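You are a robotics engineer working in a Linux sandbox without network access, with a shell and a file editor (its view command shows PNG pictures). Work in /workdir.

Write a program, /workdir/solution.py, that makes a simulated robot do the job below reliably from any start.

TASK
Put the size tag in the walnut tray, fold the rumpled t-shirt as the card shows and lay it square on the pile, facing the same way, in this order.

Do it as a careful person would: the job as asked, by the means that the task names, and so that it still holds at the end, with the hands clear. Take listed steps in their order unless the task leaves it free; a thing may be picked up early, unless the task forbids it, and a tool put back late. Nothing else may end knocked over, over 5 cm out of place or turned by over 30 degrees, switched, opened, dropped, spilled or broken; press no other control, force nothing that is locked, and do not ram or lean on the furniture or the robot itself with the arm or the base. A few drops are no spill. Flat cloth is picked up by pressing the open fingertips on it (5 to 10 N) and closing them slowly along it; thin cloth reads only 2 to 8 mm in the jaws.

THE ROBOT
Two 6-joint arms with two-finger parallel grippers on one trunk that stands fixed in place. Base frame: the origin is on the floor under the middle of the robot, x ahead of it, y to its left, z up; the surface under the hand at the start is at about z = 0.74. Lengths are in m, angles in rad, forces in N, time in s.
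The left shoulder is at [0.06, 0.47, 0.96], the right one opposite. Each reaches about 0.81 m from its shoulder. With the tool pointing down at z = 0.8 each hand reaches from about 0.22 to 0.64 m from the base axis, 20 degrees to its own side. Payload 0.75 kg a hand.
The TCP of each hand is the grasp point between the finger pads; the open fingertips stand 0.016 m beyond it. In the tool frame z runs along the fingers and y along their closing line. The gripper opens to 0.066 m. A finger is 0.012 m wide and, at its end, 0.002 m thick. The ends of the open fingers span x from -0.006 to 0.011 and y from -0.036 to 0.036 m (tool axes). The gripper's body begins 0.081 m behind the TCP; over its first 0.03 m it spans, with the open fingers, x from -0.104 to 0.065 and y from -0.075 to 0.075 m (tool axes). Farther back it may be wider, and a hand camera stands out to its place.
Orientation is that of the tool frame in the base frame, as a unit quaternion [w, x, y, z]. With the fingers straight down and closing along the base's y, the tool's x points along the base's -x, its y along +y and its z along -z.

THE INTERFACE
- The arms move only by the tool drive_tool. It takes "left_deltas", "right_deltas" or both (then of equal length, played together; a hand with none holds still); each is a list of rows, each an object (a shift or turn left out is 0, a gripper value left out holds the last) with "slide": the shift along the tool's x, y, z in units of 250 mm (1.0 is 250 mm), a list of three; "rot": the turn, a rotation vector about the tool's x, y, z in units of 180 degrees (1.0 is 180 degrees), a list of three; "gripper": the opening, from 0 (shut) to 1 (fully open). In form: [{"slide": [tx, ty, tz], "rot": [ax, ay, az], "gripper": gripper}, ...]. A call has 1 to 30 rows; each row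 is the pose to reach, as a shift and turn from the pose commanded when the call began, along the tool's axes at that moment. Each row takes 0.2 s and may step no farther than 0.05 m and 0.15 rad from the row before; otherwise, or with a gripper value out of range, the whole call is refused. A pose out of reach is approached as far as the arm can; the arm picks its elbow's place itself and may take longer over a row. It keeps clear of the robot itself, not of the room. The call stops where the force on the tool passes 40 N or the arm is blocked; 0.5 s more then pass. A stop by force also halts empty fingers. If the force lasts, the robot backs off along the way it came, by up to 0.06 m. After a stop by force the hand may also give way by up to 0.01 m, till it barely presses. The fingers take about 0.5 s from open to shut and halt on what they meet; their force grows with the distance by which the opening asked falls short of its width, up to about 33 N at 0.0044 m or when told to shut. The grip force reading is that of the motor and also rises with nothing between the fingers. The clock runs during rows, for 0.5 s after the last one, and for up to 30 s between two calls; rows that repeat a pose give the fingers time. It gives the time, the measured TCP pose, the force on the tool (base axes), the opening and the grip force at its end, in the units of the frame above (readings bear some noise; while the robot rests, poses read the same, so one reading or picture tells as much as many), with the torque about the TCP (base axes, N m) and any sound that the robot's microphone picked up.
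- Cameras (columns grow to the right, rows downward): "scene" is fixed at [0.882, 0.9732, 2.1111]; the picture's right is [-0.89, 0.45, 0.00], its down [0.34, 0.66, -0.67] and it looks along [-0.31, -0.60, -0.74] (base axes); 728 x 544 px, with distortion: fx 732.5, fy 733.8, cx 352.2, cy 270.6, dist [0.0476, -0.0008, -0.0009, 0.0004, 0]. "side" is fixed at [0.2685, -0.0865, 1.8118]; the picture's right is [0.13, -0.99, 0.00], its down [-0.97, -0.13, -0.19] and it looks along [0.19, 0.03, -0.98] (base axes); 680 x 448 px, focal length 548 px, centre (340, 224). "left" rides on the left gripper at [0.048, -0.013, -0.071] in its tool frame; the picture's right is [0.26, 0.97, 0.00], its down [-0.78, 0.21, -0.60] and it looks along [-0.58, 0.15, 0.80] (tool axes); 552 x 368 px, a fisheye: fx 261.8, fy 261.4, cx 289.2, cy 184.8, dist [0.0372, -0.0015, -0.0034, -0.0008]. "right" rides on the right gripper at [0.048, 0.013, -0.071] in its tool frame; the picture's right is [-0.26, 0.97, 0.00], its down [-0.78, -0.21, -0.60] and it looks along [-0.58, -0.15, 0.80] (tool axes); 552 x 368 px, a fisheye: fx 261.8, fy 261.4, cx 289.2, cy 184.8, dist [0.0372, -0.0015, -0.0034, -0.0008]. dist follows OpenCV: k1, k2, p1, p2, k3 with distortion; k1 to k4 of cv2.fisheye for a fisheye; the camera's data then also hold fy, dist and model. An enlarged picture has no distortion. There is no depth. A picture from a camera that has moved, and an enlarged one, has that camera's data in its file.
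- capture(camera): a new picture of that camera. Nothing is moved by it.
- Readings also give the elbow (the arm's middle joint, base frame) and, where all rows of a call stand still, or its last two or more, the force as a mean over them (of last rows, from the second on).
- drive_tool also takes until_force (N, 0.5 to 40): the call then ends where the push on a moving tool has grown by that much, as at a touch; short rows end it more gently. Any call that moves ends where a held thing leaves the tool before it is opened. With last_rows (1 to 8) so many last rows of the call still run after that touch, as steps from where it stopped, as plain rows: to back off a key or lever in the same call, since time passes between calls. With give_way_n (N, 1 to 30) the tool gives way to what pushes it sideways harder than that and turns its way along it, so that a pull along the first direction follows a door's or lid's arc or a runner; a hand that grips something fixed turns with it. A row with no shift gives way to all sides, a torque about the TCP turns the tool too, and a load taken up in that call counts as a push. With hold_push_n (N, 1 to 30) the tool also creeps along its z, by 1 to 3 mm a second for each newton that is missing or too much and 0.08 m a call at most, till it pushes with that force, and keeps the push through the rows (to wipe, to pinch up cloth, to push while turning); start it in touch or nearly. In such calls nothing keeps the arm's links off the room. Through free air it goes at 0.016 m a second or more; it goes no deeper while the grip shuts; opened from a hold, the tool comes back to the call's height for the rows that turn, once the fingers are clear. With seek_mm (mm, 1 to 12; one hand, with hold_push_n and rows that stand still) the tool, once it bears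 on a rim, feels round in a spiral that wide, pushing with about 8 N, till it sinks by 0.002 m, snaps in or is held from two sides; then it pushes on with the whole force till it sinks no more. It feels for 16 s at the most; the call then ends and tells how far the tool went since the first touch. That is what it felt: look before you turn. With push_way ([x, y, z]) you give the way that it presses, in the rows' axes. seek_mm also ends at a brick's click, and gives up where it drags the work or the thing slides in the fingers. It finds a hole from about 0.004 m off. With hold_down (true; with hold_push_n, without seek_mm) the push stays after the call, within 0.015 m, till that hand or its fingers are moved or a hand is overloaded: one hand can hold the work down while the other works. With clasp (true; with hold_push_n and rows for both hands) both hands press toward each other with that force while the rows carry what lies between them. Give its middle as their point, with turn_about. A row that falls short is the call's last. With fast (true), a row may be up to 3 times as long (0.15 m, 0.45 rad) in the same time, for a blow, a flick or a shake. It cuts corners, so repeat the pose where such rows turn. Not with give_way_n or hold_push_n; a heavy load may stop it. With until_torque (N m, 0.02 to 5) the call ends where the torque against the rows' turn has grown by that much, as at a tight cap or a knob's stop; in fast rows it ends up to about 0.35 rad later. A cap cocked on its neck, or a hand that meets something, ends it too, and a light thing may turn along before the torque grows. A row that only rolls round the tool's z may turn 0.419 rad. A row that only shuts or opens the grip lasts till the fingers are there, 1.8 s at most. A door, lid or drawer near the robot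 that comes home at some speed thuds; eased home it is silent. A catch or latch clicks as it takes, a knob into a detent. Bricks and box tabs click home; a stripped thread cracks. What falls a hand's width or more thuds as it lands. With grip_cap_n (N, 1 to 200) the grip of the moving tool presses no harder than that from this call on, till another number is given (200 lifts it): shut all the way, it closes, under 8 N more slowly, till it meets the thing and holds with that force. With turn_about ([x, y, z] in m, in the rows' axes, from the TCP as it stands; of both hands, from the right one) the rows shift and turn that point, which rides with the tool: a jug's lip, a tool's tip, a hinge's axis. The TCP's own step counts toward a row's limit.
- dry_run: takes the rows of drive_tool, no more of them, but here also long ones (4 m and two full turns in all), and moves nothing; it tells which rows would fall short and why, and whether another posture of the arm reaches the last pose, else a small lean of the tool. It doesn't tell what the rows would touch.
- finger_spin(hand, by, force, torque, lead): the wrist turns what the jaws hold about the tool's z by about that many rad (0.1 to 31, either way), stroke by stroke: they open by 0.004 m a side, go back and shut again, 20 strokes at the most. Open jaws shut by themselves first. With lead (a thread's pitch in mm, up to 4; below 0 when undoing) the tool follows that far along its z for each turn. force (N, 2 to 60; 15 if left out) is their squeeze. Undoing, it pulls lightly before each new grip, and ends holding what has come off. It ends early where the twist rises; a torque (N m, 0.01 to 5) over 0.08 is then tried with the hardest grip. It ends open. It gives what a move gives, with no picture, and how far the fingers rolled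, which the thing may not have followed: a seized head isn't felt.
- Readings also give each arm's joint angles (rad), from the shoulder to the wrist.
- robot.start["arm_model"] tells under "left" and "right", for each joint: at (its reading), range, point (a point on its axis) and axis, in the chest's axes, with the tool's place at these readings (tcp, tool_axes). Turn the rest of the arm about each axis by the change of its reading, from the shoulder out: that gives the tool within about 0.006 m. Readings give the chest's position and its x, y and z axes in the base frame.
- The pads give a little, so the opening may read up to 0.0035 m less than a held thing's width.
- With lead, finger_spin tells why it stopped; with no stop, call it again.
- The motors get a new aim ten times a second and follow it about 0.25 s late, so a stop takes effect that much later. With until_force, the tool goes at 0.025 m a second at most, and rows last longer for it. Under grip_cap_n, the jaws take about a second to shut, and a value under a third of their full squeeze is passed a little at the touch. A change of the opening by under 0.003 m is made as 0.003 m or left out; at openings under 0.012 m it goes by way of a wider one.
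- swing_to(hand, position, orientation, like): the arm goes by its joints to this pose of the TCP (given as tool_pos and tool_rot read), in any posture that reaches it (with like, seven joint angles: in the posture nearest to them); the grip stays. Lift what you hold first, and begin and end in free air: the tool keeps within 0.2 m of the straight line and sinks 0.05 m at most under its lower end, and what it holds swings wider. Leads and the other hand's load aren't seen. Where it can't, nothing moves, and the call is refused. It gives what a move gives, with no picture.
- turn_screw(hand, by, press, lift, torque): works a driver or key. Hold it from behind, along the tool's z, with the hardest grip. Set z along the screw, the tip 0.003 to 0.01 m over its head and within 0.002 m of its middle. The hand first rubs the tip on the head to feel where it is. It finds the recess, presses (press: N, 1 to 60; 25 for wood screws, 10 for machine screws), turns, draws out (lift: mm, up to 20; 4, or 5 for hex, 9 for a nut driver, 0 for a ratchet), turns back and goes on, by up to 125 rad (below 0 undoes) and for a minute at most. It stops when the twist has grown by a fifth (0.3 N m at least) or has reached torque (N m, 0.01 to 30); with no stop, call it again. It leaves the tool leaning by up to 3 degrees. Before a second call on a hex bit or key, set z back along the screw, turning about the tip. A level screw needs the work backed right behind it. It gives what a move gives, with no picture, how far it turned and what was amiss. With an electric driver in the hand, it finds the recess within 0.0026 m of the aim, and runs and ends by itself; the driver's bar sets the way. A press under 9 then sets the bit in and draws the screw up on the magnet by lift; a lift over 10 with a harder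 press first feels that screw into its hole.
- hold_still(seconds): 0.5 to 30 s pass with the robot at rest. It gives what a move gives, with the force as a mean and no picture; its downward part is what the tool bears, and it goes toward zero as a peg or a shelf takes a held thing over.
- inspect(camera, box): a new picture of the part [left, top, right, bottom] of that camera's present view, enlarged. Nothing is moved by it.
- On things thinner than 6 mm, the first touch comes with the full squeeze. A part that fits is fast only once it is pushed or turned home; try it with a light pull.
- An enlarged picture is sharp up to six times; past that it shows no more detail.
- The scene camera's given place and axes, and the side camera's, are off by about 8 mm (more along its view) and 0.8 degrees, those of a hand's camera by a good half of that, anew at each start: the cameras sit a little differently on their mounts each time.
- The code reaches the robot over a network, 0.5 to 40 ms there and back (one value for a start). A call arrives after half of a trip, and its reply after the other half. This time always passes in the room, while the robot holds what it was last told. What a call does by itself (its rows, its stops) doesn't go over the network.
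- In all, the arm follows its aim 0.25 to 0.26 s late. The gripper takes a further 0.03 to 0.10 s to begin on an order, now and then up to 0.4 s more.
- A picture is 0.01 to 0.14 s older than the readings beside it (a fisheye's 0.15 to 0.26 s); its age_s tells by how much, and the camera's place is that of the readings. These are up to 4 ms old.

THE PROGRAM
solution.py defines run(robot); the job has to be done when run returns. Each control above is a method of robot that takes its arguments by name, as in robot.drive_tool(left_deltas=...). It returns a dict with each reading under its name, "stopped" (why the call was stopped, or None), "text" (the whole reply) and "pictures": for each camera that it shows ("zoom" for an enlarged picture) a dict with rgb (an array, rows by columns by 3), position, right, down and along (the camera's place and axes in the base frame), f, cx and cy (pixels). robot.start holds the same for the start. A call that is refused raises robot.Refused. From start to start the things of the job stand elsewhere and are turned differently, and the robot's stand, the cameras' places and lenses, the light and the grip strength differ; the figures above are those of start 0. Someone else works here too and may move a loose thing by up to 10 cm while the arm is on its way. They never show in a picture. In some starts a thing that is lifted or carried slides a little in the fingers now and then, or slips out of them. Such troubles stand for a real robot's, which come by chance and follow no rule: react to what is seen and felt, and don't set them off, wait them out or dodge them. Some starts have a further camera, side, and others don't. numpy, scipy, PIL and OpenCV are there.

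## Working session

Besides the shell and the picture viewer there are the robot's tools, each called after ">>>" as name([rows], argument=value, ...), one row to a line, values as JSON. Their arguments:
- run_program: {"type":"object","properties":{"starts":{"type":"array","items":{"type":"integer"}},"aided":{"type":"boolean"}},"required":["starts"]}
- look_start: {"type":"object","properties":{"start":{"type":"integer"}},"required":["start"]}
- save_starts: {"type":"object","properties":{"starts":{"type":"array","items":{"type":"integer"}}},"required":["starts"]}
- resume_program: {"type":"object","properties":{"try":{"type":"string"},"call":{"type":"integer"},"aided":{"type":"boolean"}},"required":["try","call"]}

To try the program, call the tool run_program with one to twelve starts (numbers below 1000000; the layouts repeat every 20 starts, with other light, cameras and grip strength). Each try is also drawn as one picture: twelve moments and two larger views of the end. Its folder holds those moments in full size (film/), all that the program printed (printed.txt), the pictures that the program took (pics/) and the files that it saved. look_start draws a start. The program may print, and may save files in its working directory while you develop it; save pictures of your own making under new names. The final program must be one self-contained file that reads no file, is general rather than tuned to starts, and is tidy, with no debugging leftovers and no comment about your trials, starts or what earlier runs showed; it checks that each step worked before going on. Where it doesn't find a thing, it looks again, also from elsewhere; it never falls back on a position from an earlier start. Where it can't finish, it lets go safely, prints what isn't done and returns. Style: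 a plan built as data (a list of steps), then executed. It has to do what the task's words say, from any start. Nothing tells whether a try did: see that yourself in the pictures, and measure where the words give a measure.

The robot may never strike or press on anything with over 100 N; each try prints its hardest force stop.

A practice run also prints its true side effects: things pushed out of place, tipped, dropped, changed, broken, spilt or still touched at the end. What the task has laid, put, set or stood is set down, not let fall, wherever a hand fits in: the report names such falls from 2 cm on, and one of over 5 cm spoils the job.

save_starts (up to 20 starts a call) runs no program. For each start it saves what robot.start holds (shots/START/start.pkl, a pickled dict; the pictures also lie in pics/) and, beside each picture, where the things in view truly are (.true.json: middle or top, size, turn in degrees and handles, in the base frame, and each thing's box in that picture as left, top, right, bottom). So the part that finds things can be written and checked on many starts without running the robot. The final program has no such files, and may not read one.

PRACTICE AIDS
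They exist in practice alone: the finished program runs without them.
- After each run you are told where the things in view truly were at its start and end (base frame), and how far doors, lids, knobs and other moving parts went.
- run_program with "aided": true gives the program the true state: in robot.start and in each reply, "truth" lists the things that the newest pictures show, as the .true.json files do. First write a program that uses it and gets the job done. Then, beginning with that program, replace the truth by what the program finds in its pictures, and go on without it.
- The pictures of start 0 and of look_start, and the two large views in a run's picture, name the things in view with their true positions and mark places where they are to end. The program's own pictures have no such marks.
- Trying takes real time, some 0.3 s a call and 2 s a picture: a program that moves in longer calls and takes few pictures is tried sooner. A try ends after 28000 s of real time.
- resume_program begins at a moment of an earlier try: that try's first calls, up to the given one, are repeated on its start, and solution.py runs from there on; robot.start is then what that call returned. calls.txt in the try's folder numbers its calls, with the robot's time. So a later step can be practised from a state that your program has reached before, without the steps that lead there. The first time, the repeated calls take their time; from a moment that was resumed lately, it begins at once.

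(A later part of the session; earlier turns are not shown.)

View /workdir/v/a.png

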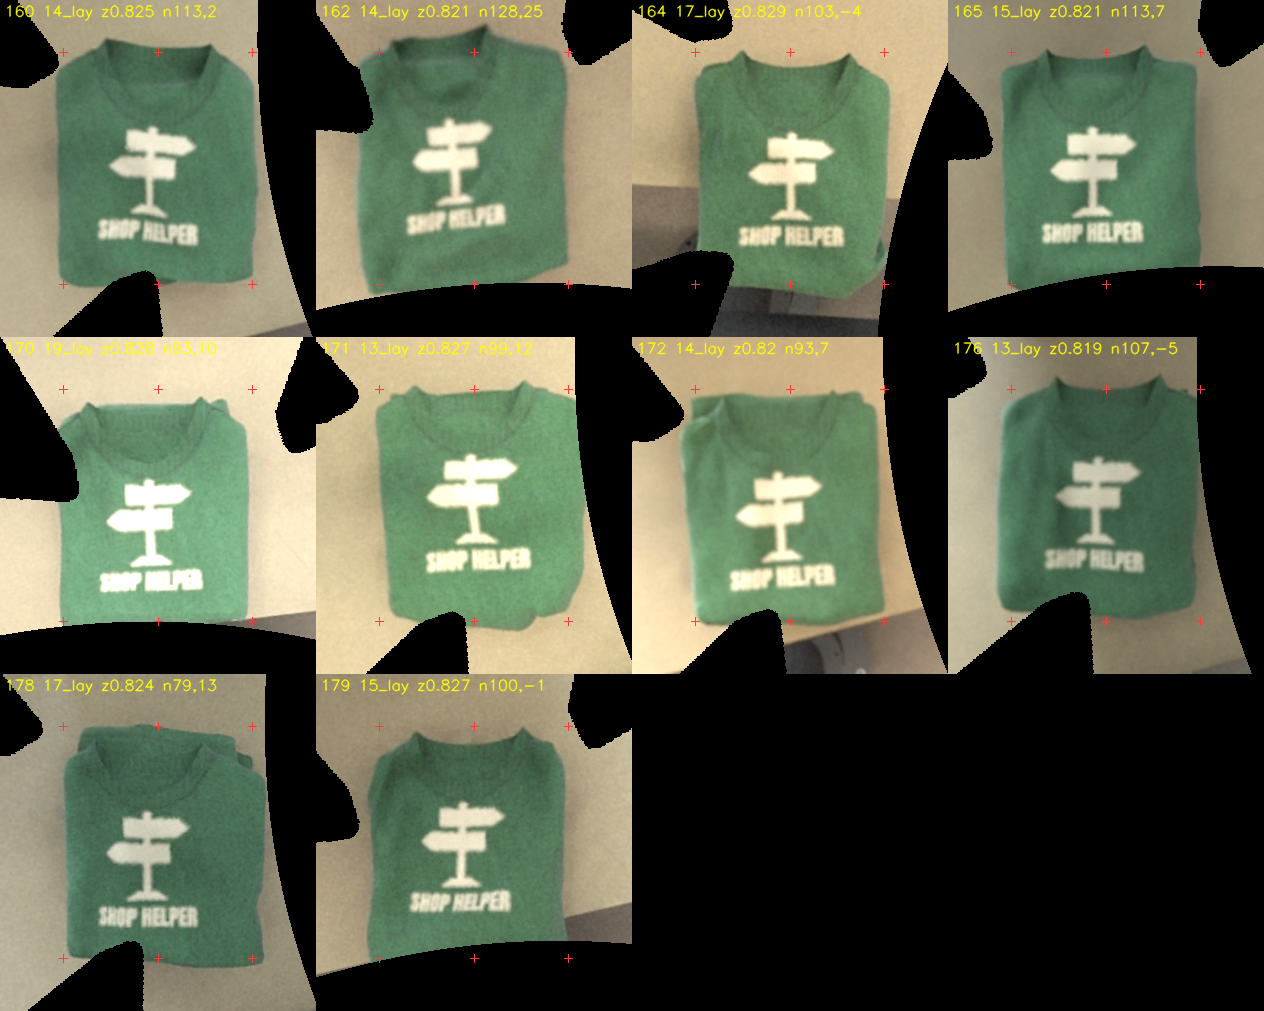

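```bash
cd /workdir/dev; wc -l parts/*.py; cat parts/60_things.py
```

```text
  170 parts/10_geometry.py
  100 parts/20_views.py
   92 parts/30_map.py
  156 parts/35_find.py
   98 parts/36_shirt.py
  162 parts/40_body.py
  105 parts/50_cloth.py
  156 parts/55_scene.py
  298 parts/60_things.py
  147 parts/70_fold.py
   70 parts/80_plan.py
    4 parts/99_dev.py
 1558 total
# ---------------------------------------------------------------- the tag and the tray

CARRYING = TABLE + 0.145


def grasps(body, hand, box, z, grip):
    """Poses that close across a box, for each lean and either way round, and their cost: infinite where they don't fit."""
    flip, lean = (a.ravel() for a in np.meshgrid((0, np.pi), np.arange(-0.7, 0.75, 0.1)))
    bearing = body.arms[hand].bearing(box.middle)
    swing = wrap(box.angle + flip - bearing)
    poses = level(box.middle, z, bearing + swing, lean)
    fits = body.fits(hand, poses, grip) & body.arms[hand].reaches(shifted(poses, -0.012 * UP)) & (np.abs(swing) < 2.4)
    return poses, np.where(fits, np.abs(lean) + 0.15 * np.abs(swing), np.inf)


def transfer(body, hand, start, start_z, goals, goal_z, grip):
    """The best poses for taking a box and putting it at one of some goals, and that goal; or None."""
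    takes, effort = grasps(body, hand, start, start_z, grip)
    best = (np.inf, None)
    for goal in goals:
        puts, cost = grasps(body, hand, goal, goal_z, grip)
        i = (cost + effort).argmin()
        if (cost + effort)[i] < best[0]:
            best = ((cost + effort)[i], (takes[i], puts[i], goal))
    return best[1]


def tag_transfer(scene, hand, tag, goals):
    return transfer(scene.body, hand, tag, scene.support(tag.middle) + 0.003, goals, scene.support(goals[0].middle) + 0.001, 1.0)


def in_tray(scene):
    return [scene.tag.moved(scene.tray.middle, scene.tray.angle + k * np.pi / 2) for k in range(4)]


def hand_for_tray(scene, tag):
    return next((hand for hand in HANDS if tag_transfer(scene, hand, tag, in_tray(scene))), None)


def carry_tag(scene, hand, goals):
    body = scene.body
    take, _, _ = tag_transfer(scene, hand, scene.tag, goals)
    body.alone(hand, backed(take, 0.1), 1.0)
    tag = scene.tag_in([body.view(hand)], scene.tag.middle, 0.05)
    TRACE("see", "hover", tag)
    if tag and not tag.near(scene.tag, 0.02, 0.3, np.pi):
        raise Failed("the size tag has been moved")
    take, put, goal = tag_transfer(scene, hand, tag or scene.tag, goals) or tag_transfer(scene, hand, scene.tag, goals)
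    scene.tag_set_down = False
    if not (body.arrive(hand, take) and body.set_grip([hand], 0.0) and 0.012 < body.opening(hand) < 0.046):
        body.let_go([hand], 1.0)
        raise Failed("the size tag was missed")
    TRACE("took", hand, body.opening(hand), body.pose(hand) - take)
    scene.tag = goal
    held = body.move({hand: [raised(take, CARRYING), raised(put, CARRYING)]}, step=0.04) and body.opening(hand) > 0.012
    if body.opening(hand) > 0.012:
        scene.tag_set_down = body.arrive(hand, put) and held and body.opening(hand) > 0.012
    TRACE("put", hand, body.opening(hand), body.pose(hand) - put, body.state[hand + "_force"])
    body.let_go([hand], 0.9)


def free_spots(scene):
    """Places and headings for the tag on the bare table between the arms, the best first."""
    grid = Grid((0.28, 0.58), (-0.24, 0.24), 0.01)
    gaps = [grid.distance(grid.filled(scene.heap)), scene.pile.distance(grid.xy), scene.tray.distance(grid.xy), grid.xy[..., 0] - scene.edge]
    far = np.max([np.linalg.norm(grid.xy - arm.shoulder[:2], axis=2) for arm in scene.body.arms.values()], axis=0)
    spots = []
    for angle in np.arange(0, np.pi, np.pi / 6):
        rim = np.vstack([Box((0, 0), angle, size).rim() for size in (TAG_SIZE, (0.02, 0.09))])
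        room = grid.read(np.min(gaps, axis=0), grid.xy[:, :, None] + rim).min(-1)
        good = (room > 0.004) & (far < 0.7)
        spots += [(cost, xy, angle) for cost, xy in zip((np.maximum(far, 0.6) - 3 * np.minimum(room, 0.025))[good], grid.xy[good])]
    return [Box(xy, angle, TAG_SIZE) for _, xy, angle in sorted(spots, key=lambda spot: spot[0])]


def pass_tag(scene):
    """Where no hand reaches both the tag and the tray, one lays the tag out for the other."""
    if hand_for_tray(scene, scene.tag):
        return
    hand = "left" if scene.tag.middle[1] > 0 else "right"
    for spot in free_spots(scene)[:600]:
        goals = [spot, spot.moved(spot.middle, spot.angle + np.pi)]
        if tag_transfer(scene, hand, scene.tag, goals) and hand_for_tray(scene, spot):
            TRACE("spot", spot)
            return carry_tag(scene, hand, goals)
    raise Failed("there is no free spot for the size tag")


def tag_within_reach(scene):
    scene.see_tag()
    return hand_for_tray(scene, scene.tag) is not None


def stow_tag(scene):
    hand = hand_for_tray(scene, scene.tag)
    if hand is None:
        raise Failed("the size tag lies out of reach")
    carry_tag(scene, hand, in_tray(scene))


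def tag_stowed(scene):
    views = scene.close_up(scene.tray.middle, TRAY_RIM)
    scene.see_tray(views)
    scene.see_tag(views)
    return scene.tag_set_down and scene.tray.distance(scene.tag.rim()).max() < -0.002


def slide_tray(scene, goal):
    """Takes the tray by a wall that the tag leaves free, and slides it over the table."""
    body, tray = scene.body, scene.tray
    options = []
    for angle in tray.angle + np.arange(4) * np.pi / 2:
        wall = Box(tray.middle + (TRAY_SIZE[0] / 2 - 0.004) * way(angle + np.pi / 2), angle, (0.02, 0.04))
        poses = transfer(body, "left", wall, TRAY_FLOOR + 0.004, [wall.moved(wall.middle + goal - tray.middle)], TRAY_FLOOR + 0.004, 0.45)
        if poses:
            options.append((max(0.035 - scene.tag.distance(wall.middle), 0) + 0.01 * np.linalg.norm(poses[0][4:]), poses))
    if not options:
        raise Failed("the tray lies out of reach")
    take, put, _ = min(options, key=lambda option: option[0])[1]
    body.alone("left", shifted(take, 0.12 * UP), 0.45)
    if body.arrive("left", take) and body.set_grip(["left"], 0.0) and 0.002 < body.opening("left") < 0.014:
        TRACE("took", "tray", body.opening("left"), body.pose("left") - take)
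        body.move({"left": [body.aim("left") + put - take]}, step=0.025)
        scene.tag, scene.tray = scene.tag.moved(scene.tag.middle + goal - tray.middle), tray.moved(goal)
    TRACE("put", "tray", body.opening("left"), body.pose("left") - put, body.state["left_force"])
    body.let_go(["left"], 0.45)


def tray_in_way(scene):
    """How far the tray reaches into the place where the shirt is folded."""
    return max(scene.middle() + 0.245, 0.29) - scene.tray.rim()[:, 1].min()


def move_tray_aside(scene):
    if tray_in_way(scene) > 0:
        scene.homes.setdefault("tray", scene.tray)
        x, y = scene.tray.middle
        slide_tray(scene, vec(np.clip(x, 0.38, 0.5), min(y + tray_in_way(scene) + 0.025, scene.left_end - 0.07)))


def tray_aside(scene):
    if "tray" in scene.homes:
        scene.see_tray()
    return tray_in_way(scene) < 0.005


def move_tray_back(scene):
    if "tray" in scene.homes:
        views = scene.close_up(scene.tray.middle, TRAY_RIM)
        scene.see_tray(views)
        scene.tag = scene.tag_in(views, scene.tray.middle, 0.05) or scene.tag
        slide_tray(scene, scene.homes["tray"].middle)


def tray_back(scene):
    scene.see_tray()
    return scene.tray.near(scene.homes.get("tray", scene.tray), 0.025, 0.35)


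# ---------------------------------------------------------------- the pile


# Where two fingertips push the pile: which way, how far behind its middle, and how sharply it can then be steered (rad/m).
Face = namedtuple("Face", "angle depth steering")
FACES = [Face(k * np.pi / 2, PILE_SIZE[k % 2] / 2, 4.0) for k in range(4)] + [Face(-0.66, 0.105, 1.5), Face(np.pi - 0.77, 0.13, 0.5)]


def stroke(start, face, length, spin, bow=0.0):
    """Rows of the pile's place and heading while it is pushed along like a cart."""
    parts = np.linspace(0, 1, 13)
    turns = start[2] + spin * parts + bow * np.sin(np.pi * parts)
    steps = way(face.angle + (turns[1:] + turns[:-1]) / 2).T * length / 12
    return np.c_[start[:2] + np.cumsum(np.vstack([(0, 0), steps]), axis=0), turns]


def strokes_to(start, goal):
    """The faces from which the pile can be steered towards a goal, each with its stroke."""
    shift = goal[:2] - start[:2]
    for face, slack in product(FACES, (-0.15, -0.07, 0, 0.07, 0.15)):
        forward = shift @ way(start[2] + face.angle)
        if forward > 0.008:
            most = face.steering * forward
            spin = np.clip(wrap(goal[2] + slack - start[2]), -most, most)
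            aside = wrap(heading(shift) - start[2] - face.angle - spin / 2)
            bow = np.clip(aside * np.pi / 2, *vec(-1, 1) * (most - abs(spin)) / np.pi)
            chord = stroke(start, face, 1, spin, bow)[-1, :2] - start[:2]
            yield face, stroke(start, face, shift @ chord / (chord @ chord), spin, bow)


def routes(start, goal):
    """Ways of getting the pile nearer a goal in one stroke or two, the best first."""

    def miss(row):
        turned, too_far = abs(wrap(row[2] - goal[2])), max(row[0] - goal[0], 0)
        return np.linalg.norm(row[:2] - goal[:2]) + too_far + 0.1 * turned + 0.2 * max(turned - 0.2, 0)

    def cost(route):
        track = np.vstack([rows for _, rows in route])
        astray = np.abs(track[:, :2] - (start + goal)[:2] / 2) - np.abs(start - goal)[:2] / 2
        return miss(track[-1]) + max(astray.max() - 0.025, 0) + 0.008 * np.abs(np.diff(track[:, 2])).sum() + 0.018 * len(route)

    firsts = product(FACES, np.arange(0.04, 0.25, 0.03), (-0.7, 0, 0.7))
    firsts = [(face, stroke(start, face, length, part * face.steering * length)) for face, length, part in firsts]
    found = [[push] for push in firsts + list(strokes_to(start, goal))]
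    found += [[first, last] for first in firsts for last in strokes_to(first[1][-1], goal)]
    return sorted((route for route in found if miss(route[-1][1][-1]) < miss(start)), key=cost)


def pushing_poses(body, face, rows, leans):
    """A hand that can make a stroke with its open fingertips low against the pile, and its poses; or None."""
    facings = rows[:, 2] + face.angle
    places = rows[:, :2] - face.depth * way(facings).T
    for hand, flip in product(HANDS[::-1], (0, 1)):
        bearing = body.arms[hand].bearing(places[0])
        yaws = facings - facings[0] + bearing + wrap(facings[0] + flip * np.pi - bearing)
        poses = np.vstack([level(places, TABLE + 0.014, yaws, lean * (1 - 2 * flip)) for lean in leans])
        good = (body.fits(hand, poses, 1.0) & body.arms[hand].reaches(shifted(poses, -0.008 * UP))).reshape(len(leans), -1)
        if good.any(0).all():
            poses = poses[good.argmax(0) * len(rows) + np.arange(len(rows))]
            start = body.eased(hand, shifted(poses[0], -0.04 * way(facings[0])), 1.0)
            if start is not None:
                return hand, np.vstack([start, poses])
    return None


def first_stroke(body, pile, goal, lean):
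    """How the best route begins that the hands can follow, with reach to spare for its second stroke."""
    found, tried = routes(at(pile.middle, pile.angle), at(goal.middle, goal.angle)), {}

    def poses_for(push, least):
        if (id(push), least) not in tried:
            tried[id(push), least] = pushing_poses(body, *push, sorted(np.arange(least, 0.8, 0.05), key=lambda other: abs(other - lean)))
        return tried[id(push), least]

    for least, route in product((lean - 0.35, lean - 0.7), found):
        if poses_for(route[0], least) and all(poses_for(push, least + 0.15) for push in route[1:]):
            TRACE("push", poses_for(route[0], least)[0], pile, [(FACES.index(face), rows[-1]) for face, rows in route], "goal", goal, *poses_for(route[0], least)[1][[1, -1]], len(tried))
            return route[0] + poses_for(route[0], least)
    raise Failed("the pile lies out of reach")


def push_pile(scene, goal, lean):
    """Pushes the pile one stroke nearer a goal. Fingers that lean keep clear of a shirt on top."""
    body = scene.body
    body.room.pop("pile", None)
    face, rows, hand, poses = first_stroke(body, scene.pile, goal, lean)
    body.alone(hand, raised(poses[0], CARRYING), 1.0)
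    done = 0
    if body.arrive(hand, poses[0]):
        poses = shifted(poses[1:], (body.aim(hand)[2] - poses[0][2]) * UP)
        for step in (0.03, 0.012, 0.008):
            ended = body.move({hand: list(poses[done:])}, step=step)
            done = np.linalg.norm(poses[:, :2] - body.aim(hand)[:2], axis=1).argmin()
            if ended:
                break
    scene.pile = scene.pile.moved(rows[done, :2], rows[done, 2])
    TRACE("pushed", body.pose(hand) - poses[-1], body.state[hand + "_force"])
    away = shifted(body.aim(hand), at(-0.035 * way(scene.pile.angle + face.angle), 0.005))
    body.move({hand: [away, raised(away, CARRYING)]})


def stretch_to(scene, pile):
    """How far the left hand has to reach to lay the shirt on the pile there."""
    return np.linalg.norm(pile.world(-0.094, -0.115) - scene.body.arms["left"].shoulder[:2])


def laying_place(scene):
    """Where both hands can lay the shirt on the pile, as far as may be from the shirt."""
    places = (Box((max(0.405, scene.edge + 0.11), y), -0.3, PILE_SIZE) for y in np.arange(-0.2, 0.1, 0.002))
    return next(place for place in places if stretch_to(scene, place) < 0.705)


def fetch_pile(scene):
    if "pile" not in scene.homes:
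        scene.see_pile()
        scene.homes["pile"] = scene.pile
    push_pile(scene, laying_place(scene), 0.2)


def pile_fetched(scene):
    scene.see_pile()
    pile, place = scene.pile, laying_place(scene)
    if stretch_to(scene, pile) > 0.728 or pile.middle[0] > place.middle[0] + 0.025 or not pile.near(place, 0.045, 0.28):
        return False
    frame = scene.shirt and scene.shirt.frame
    return not frame or pinch_poses(scene.body, seam_spots(frame, SECOND_SIDE, (-0.034, -0.187)), TABLE, 0.72) is not None


def return_pile(scene):
    if "pile" in scene.homes:
        push_pile(scene, scene.homes["pile"], 0.42)


def pile_back(scene):
    scene.see_pile()
    return scene.pile.near(scene.homes.get("pile", scene.pile), 0.026, 0.3)
```

```bash
cd /workdir/dev; cat parts/70_fold.py; cat parts/80_plan.py
```

```text
# ---------------------------------------------------------------- folding the shirt

HALFWAY, FIRST_SIDE, SECOND_SIDE = -0.203, -0.1, 0.088
LAST_FOLD = [(0.017, 0.36), (0.002, 0.31), (-0.063, 0.245), (-0.098, 0.198), (-0.195, 0.198), (-0.185, 0.171), (-0.185, 0.171)]
LAST_FOLD += [(-0.145, 0.166), (-0.085, 0.116), (-0.037, 0.066), (0, 0.028)]


def frame_of_shirt(scene):
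    if scene.shirt is None or scene.shirt.frame is None:
        raise Failed("the shirt's print doesn't show")
    return scene.shirt.frame


def pull_by_corners(scene):
    """Takes two corners on the near side and lays the shirt out away from the robot, which turns it over."""
    body, y, tips = scene.body, scene.middle(), scene.shirt.tips
    pairs = [(a, b) for a, b in product(tips, tips) if a[0][1] - b[0][1] > 0.08]
    pairs.sort(key=lambda p: p[1][0][1] - p[0][0][1] + 1.5 * (p[0][0][0] + p[1][0][0]) + 0.05 * (p[0][2] + p[1][2]))
    for pair in pairs:
        spots = {hand: (xy + 0.012 * way(inward), inward) for hand, (xy, inward, _) in zip(HANDS, pair)}
        if pinch_poses(body, spots, TABLE, 0.55):
            TRACE("corners", spots)
            pinch(body, spots, grip=0.55)
            x = min(max(0.655, scene.edge + 0.4), scene.farthest(y))
            drape(body, vec(x, y), np.pi / 2, vec(1, 0), lay_course(0.39, x - 0.245), span=0.31)
            return body.let_go(HANDS, 0.45)
    raise Failed("the shirt shows no two corners within reach")


def pull_by_shoulders(scene):
    """Lifts the shirt by its shoulders, so that it hangs out, and lays it down with the collar towards the robot."""
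    body, shirt, y = scene.body, scene.shirt, scene.middle()
    across = 0.11 if shirt.lower_edge()[0] < -0.28 else 0.072
    spots = {hand: (shirt.shoulder(-SIGN[hand], across), shirt.frame.angle + np.pi / 2) for hand in HANDS}
    pinch(body, spots, grip=0.45, turning=wrap(np.pi - shirt.frame.angle))
    far = min(scene.farthest(y), 0.68)
    x, span = max(0.25, far - 0.39, scene.edge + 0.05), max(np.linalg.norm(spots["left"][0] - spots["right"][0]) + 0.008, 2 * across)
    drape(body, vec(x, y), np.pi / 2, vec(-1, 0), lay_course(0.385, far - x), span=span)
    body.let_go(HANDS, 0.35, vec(-0.025, 0))


def spread(scene):
    scene.body.room.pop("heap", None)
    if scene.shirt is None:
        scene.see_shirt(np.clip(scene.heap[:, 1].mean(), -0.08, 0.08))
    frame = scene.shirt.frame
    if frame and abs(wrap(frame.angle - np.pi)) < 1.9:
        pull_by_shoulders(scene)
    else:
        pull_by_corners(scene)


def flat(shirt):
    if shirt.frame is None or abs(wrap(shirt.frame.angle - np.pi)) > 0.6:
        return False
    return shirt.covers(HALFWAY, vec(-0.135, 0.135)) and shirt.distortion < 0.25 and shirt.lower_edge()[0] < -0.385


def is_spread(scene):
    scene.see_shirt(scene.middle())
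    return flat(scene.shirt)


def fold_hem(scene):
    """Lifts the shirt along its waist and lays it down doubled, the hem under the collar."""
    body, frame = scene.body, frame_of_shirt(scene)
    spots = {hand: (frame.world(HALFWAY - SIGN[hand] * 0.0045, -SIGN[hand] * 0.13), frame.angle + np.pi / 2) for hand in HANDS}
    pinch(body, spots, grip=0.42, least=0.002)
    drape(body, vec(max(0.52, scene.edge + 0.26), scene.middle()), np.pi / 2, vec(1, 0), lay_course(0.21, drag=0.05))
    body.let_go(HANDS, 0.35, vec(0.025, 0))


def doubled(shirt, longest=0.226):
    if shirt.frame is None:
        return False
    place, slope, stray = shirt.lower_edge()
    return 0.187 < -place < longest and abs(slope) < 0.2 and stray < 0.013


def hem_folded(scene):
    scene.see_shirt(scene.middle())
    return doubled(scene.shirt)


def seam_of(shirt, across):
    """Where to pinch along a side fold, so that both hands get all layers: by the collar, and by the lower edge."""
    fold = shirt.lower_edge()[0]
    return min(-0.034, 2 * fold - HEM - 0.013, shirt.extent(across)[1] - 0.016), shirt.extent(0.96 * across)[0] + 0.018


def seam_spots(frame, across, seam):
    return {hand: (frame.world(along, across), frame.angle) for hand, along in zip(("right", "left"), seam)}


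def pinch_seam(body, frame, across, seam, turning):
    TRACE("seam", across, seam)
    pinch(body, seam_spots(frame, across, seam), TABLE, 0.72, turning, least=0.004)


def squared(shirt):
    """The shirt's frame, turned halfway to its lower edge."""
    angle = shirt.frame.angle - 0.5 * shirt.lower_edge()[1]
    return shirt.frame.moved(shirt.frame.world(*PRINT_MIDDLE) - PRINT_MIDDLE[0] * way(angle), angle)


def fold_side(scene):
    """Lifts the shirt along one side's fold, turns it and lays it down with that side and sleeve underneath."""
    body, _ = scene.body, frame_of_shirt(scene)
    seam = seam_of(scene.shirt, FIRST_SIDE)
    pinch_seam(body, squared(scene.shirt), FIRST_SIDE, seam, np.pi / 2)
    x, y = max(0.285, scene.edge + 0.02), 0.065 + (seam[0] - seam[1]) / 2
    course = lay_course(0.3, min(scene.farthest(y), 0.6) - x, 0.03, 0.024)
    drape(body, vec(x, y), np.pi / 2, vec(-1, 0), course)
    body.let_go(HANDS, 0.4, vec(-0.025, 0))


def side_folded(scene):
    scene.see_shirt(0.08)
    shirt = scene.shirt
    return doubled(shirt, 0.23) and shirt.covers(-0.11, vec(-0.07, 0.12)) and abs(wrap(shirt.frame.angle + np.pi / 2)) < 0.7


def lay_on_pile(scene):
    """Lifts the shirt along the other side's fold and lays it on the pile in a Z: side and sleeve first, the front over them."""
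    body, pile = scene.body, scene.pile
    scene.see_shirt(0.03)
    shirt, _ = scene.shirt, frame_of_shirt(scene)
    seam, frame = seam_of(shirt, SECOND_SIDE), squared(shirt)
    middle = (shirt.lower_edge()[0] + max(shirt.extent(across)[1] for across in (-0.054, 0, 0.054))) / 2
    along = np.mean(seam) + 0.3 * PILE_NECK - 0.7 * middle
    TRACE("along", round(middle, 4), round(along - np.mean(seam), 4))
    pinch_seam(body, frame, SECOND_SIDE, seam, wrap(pile.angle - frame.angle))
    drape(body, pile.world(along, 0.068), pile.angle + np.pi, pile.axes[1], LAST_FOLD, PILE_TOP, step=0.024)
    body.let_go(HANDS, 0.4, 0.02 * pile.axes[1])


def lies_square(scene):
    pile = scene.pile
    packet = scene.on_pile(scene.close_up(pile.middle, PACKET_TOP), PACKET_TOP, 0.08)
    if packet is None or packet.frame is None:
        return False
    scene.under_print, scene.print_height = Box(packet.frame.local(pile.middle), wrap(pile.angle - packet.frame.angle)), PACKET_TOP
    offset, beyond = pile.local(packet.frame.world(*PRINT_MIDDLE)) - PRINT_MIDDLE - (PILE_NECK, 0), pile.distance(packet.outline).max()
    TRACE("see", "laid", packet, offset, np.degrees(scene.under_print.angle), beyond)
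    return np.abs(offset).max() < 0.025 and abs(scene.under_print.angle) < 0.14 and beyond < 0.045


# ---------------------------------------------------------------- the plan


def all_found(scene):
    return None not in (scene.tag, scene.tray, scene.pile) and scene.heap is not None


def park(scene):
    scene.views([{}])


def parked(scene):
    return all(scene.body.pose(hand)[2] > CARRYING for hand in HANDS)


# A step whose check fails is taken again until its tries are used up, or gives way to another if what it needs no longer holds.
Step = namedtuple("Step", "key goal action check tries needs otherwise", defaults=[lambda scene: True, None])
PLAN = [
    Step("survey", "find the tag, the tray, the shirt and the pile", Scene.survey, all_found, 3),
    Step("pass", "bring the size tag within reach of the tray", pass_tag, tag_within_reach, 4),
    Step("stow", "put the size tag in the tray", stow_tag, tag_stowed, 4, lambda scene: hand_for_tray(scene, scene.tag), "pass"),
    Step("clear", "slide the tray aside", move_tray_aside, tray_aside, 3),
    Step("spread", "spread the shirt", spread, is_spread, 6),
    Step("hem", "fold the hem to the collar", fold_hem, hem_folded, 3, lambda scene: flat(scene.shirt), "spread"),
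    Step("side", "fold one side and sleeve in", fold_side, side_folded, 3, lambda scene: doubled(scene.shirt), "spread"),
    Step("fetch", "bring the pile within reach of both hands", fetch_pile, pile_fetched, 5),
    Step("lay", "fold the other side in and lay the shirt square on the pile", lay_on_pile, lies_square, 3, side_folded, "pile"),
    Step("pile", "put the pile back in its place", return_pile, pile_back, 5),
    Step("tray", "put the tray back in its place", move_tray_back, tray_back, 3),
    Step("park", "take the hands clear", park, parked, 2),
]


def get_clear(body):
    """After a step that broke off: opens what is shut and lifts what is low."""
    low = [hand for hand in HANDS if body.pose(hand)[2] < CARRYING - 0.03 or body.grips[hand] == 0]
    if low:
        body.let_go(low, 0.8)


def attempt(work, scene, goal):
    """What a piece of work gives, or None if it broke off."""
    troubles = (Failed, scene.body.robot.Refused)
    try:
        return work(scene)
    except troubles as trouble:
        print(f"Trying to {goal}: {trouble}.")
        with suppress(*troubles):
            get_clear(scene.body)
        return None


def run(robot):
    scene, keys = Scene(Body(robot)), [step.key for step in PLAN]
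    failures, done, index = Counter(), {}, 0
    while index < len(PLAN):
        step = PLAN[index]
        TRACE("step", step.key, scene.body.state["clock"])
        attempt(step.action, scene, step.goal)
        done[step.key] = attempt(step.check, scene, step.goal)
        TRACE("result", step.key, bool(done[step.key]))
        failures[step.key] += not done[step.key]
        if not done[step.key] and failures[step.key] < step.tries:
            index = index if attempt(step.needs, scene, step.goal) else keys.index(step.otherwise)
        elif all_found(scene):
            index += 1
        else:
            break
    left_undone = [step.goal for step in PLAN if not done.get(step.key)]
    print("Not done: " + "; ".join(left_undone) + "." if left_undone else "The job is done.")
```

```bash
cd /workdir/dev; python3 dig.py 027 fetch,pile 164 165 | cut -c1-330
```

```text
027_start164 
 fetch@212 pile .560 -.342 -4.9 .96 v10_fetch T .567 -.344 .771 -95.0 .577 -.346 .75 -98.0 push right .560 -.342 -4.9 5 .395 -.124 -.221 pushed -.002 .001 -.008 .009 -.019 -.008 8.3 3.7 -2.1 pile .361 -.167 17.1 .96 v11_fetch T .367 -.168 .771 -73.0 .382 -.16 .75 -77.0 FAIL 
 fetch@238 push right .361 -.167 17.1 1 .347 -.098 .102 0 .405 -.099 -.121 pushed .000 -.001 .002 .001 -.002 .003 -3.4 -3.7 2.7 pile .348 -.088 9.4 .96 v12_fetch T .355 -.09 .771 -81.0 .371 -.087 .75 -83.0 FAIL 
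 fetch@256 push right .348 -.088 9.4 3 .353 -.128 .052 0 .404 -.131 -.160 pushed -.005 .007 -.002 .027 .005 -.006 3.5 10.7 1.3 pile .356 -.136 2.5 .96 v13_fetch T .362 -.139 .771 -88.0 .377 -.144 .75 -90.0 FAIL 
 fetch@275 push right .356 -.136 2.5 5 .326 -.110 .029 0 .405 -.120 -.286 pushed .001 -.002 -.006 -.005 -.015 -.004 7.2 1.9 -2.4 pile .317 -.117 3.5 .96 v14_fetch T .323 -.118 .771 -87.0 .344 -.121 .726 -88.0 FAIL 
 fetch@291 push right .317 -.117 3.5 4 .350 -.140 .061 0 .404 -.142 -.165 <note 298.6 ["right hand out of reach, approached as far as the arm can: row 2 (row 2: the arm would meet the robot's bod> pushed -.057 .045 .060 .006 -.875 .077 1.6 .9 1.9 <note 299.3 ["right hand out of reach, approached as far as the arm can: row 1 (row
 pile@362 push right .318 -.117 3.9 3 .397 -.318 .684 4 .561 -.334 .440 pushed -.015 .026 .003 .019 .017 .035 -2.8 7.9 7.3 pile .361 -.340 15.0 .94 v19_pile T .366 -.334 .771 -77.0 .358 -.302 .75 -89.0 FAIL 
 pile@387 push right .361 -.340 15.0 4 .564 -.425 .261 1 .556 -.342 -.064 <STOPPED drive_tool 400.0 stopped in row 8 (right hand): the force on the tool passed its limit at 47 N (the readings are> <STOPPED drive_tool 402.1 stopped in row 8 (right hand): the force on the tool passed its limit at 40 N (the readings are> <STOPPED d
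 pile@413 push right .380 -.335 22.4 0 .557 -.314 -.085 <STOPPED drive_tool 420.8 stopped in row 7 (right hand): the force on the tool passed its limit at 46 N (the readings are> <STOPPED drive_tool 422.9 stopped in row 8 (right hand): the force on the tool passed its limit at 43 N (the readings are> <STOPPED drive_tool 425.0 st
 pile@433 push right .444 -.321 18.8 4 .510 -.346 .254 0 .559 -.338 .055 <STOPPED drive_tool 440.5 stopped in row 2 (right hand): the force on the tool passed its limit at 46 N (the readings are> <STOPPED drive_tool 441.7 stopped in row 4 (right hand): the force on the tool passed its limit at 40 N (the readings are> <STOPPED dr
 pile@451 push right .462 -.318 19.3 0 .559 -.298 .057 3 .559 -.342 -.085 <STOPPED drive_tool 457.1 stopped in row 2 (right hand): the force on the tool passed its limit at 59 N (the readings are> <STOPPED drive_tool 458.2 stopped in row 4 (right hand): the force on the tool passed its limit at 40 N (the readings are> <STOPPED d
027_start165 
 fetch@257 pile .448 -.432 -18.5 .96 v11_fetch T .45 -.436 .771 -109.0 .46 -.434 .75 -112.0 push right .448 -.432 -18.5 2 .38 -.417 -.127 1 .405 -.116 -.3 pushed -.001 -.000 -.006 -.006 -.016 .005 7.0 .1 -2.1 pile .356 -.413 -5.9 .96 v12_fetch T .358 -.416 .771 -97.0 .37 -.42 .75 -99.0 FAIL 
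 fetch@287 push right .356 -.413 -5.9 1 .405 -.116 -.3 pushed -.001 -.002 .002 -.001 .002 -.004 -3.8 -3.8 1.4 pile .407 -.107 -14.0 .96 v13_fetch T .41 -.111 .771 -105.0 .42 -.123 .75 -106.0 OK 
 pile@356 push left .407 -.107 -14.0 3 .399 -.146 -.133 3 .417 -.434 -.173 pushed .003 .004 .003 .005 -.004 .005 -5.3 9.1 2.7 pile .400 -.142 -9.4 .96 v17_pile T .403 -.144 .771 -101.0 .415 -.156 .75 -101.0 FAIL 
 pile@375 push right .400 -.142 -9.4 4 .471 -.212 -.059 3 .448 -.432 -.323 pushed -.004 .001 -.008 .007 -.006 -.016 3.3 7.6 -3.7 pile .474 -.209 -1.4 .96 v18_pile T .477 -.21 .771 -93.0 .484 -.214 .75 -93.0 FAIL 
 pile@394 push right .474 -.209 -1.4 3 .448 -.432 -.323 pushed .006 .012 .008 .029 .026 .005 8.7 7.1 11.0 pile .449 -.427 -19.3 .96 v19_pile T .453 -.421 .771 -110.0 .473 -.358 .75 -101.0 OK
```

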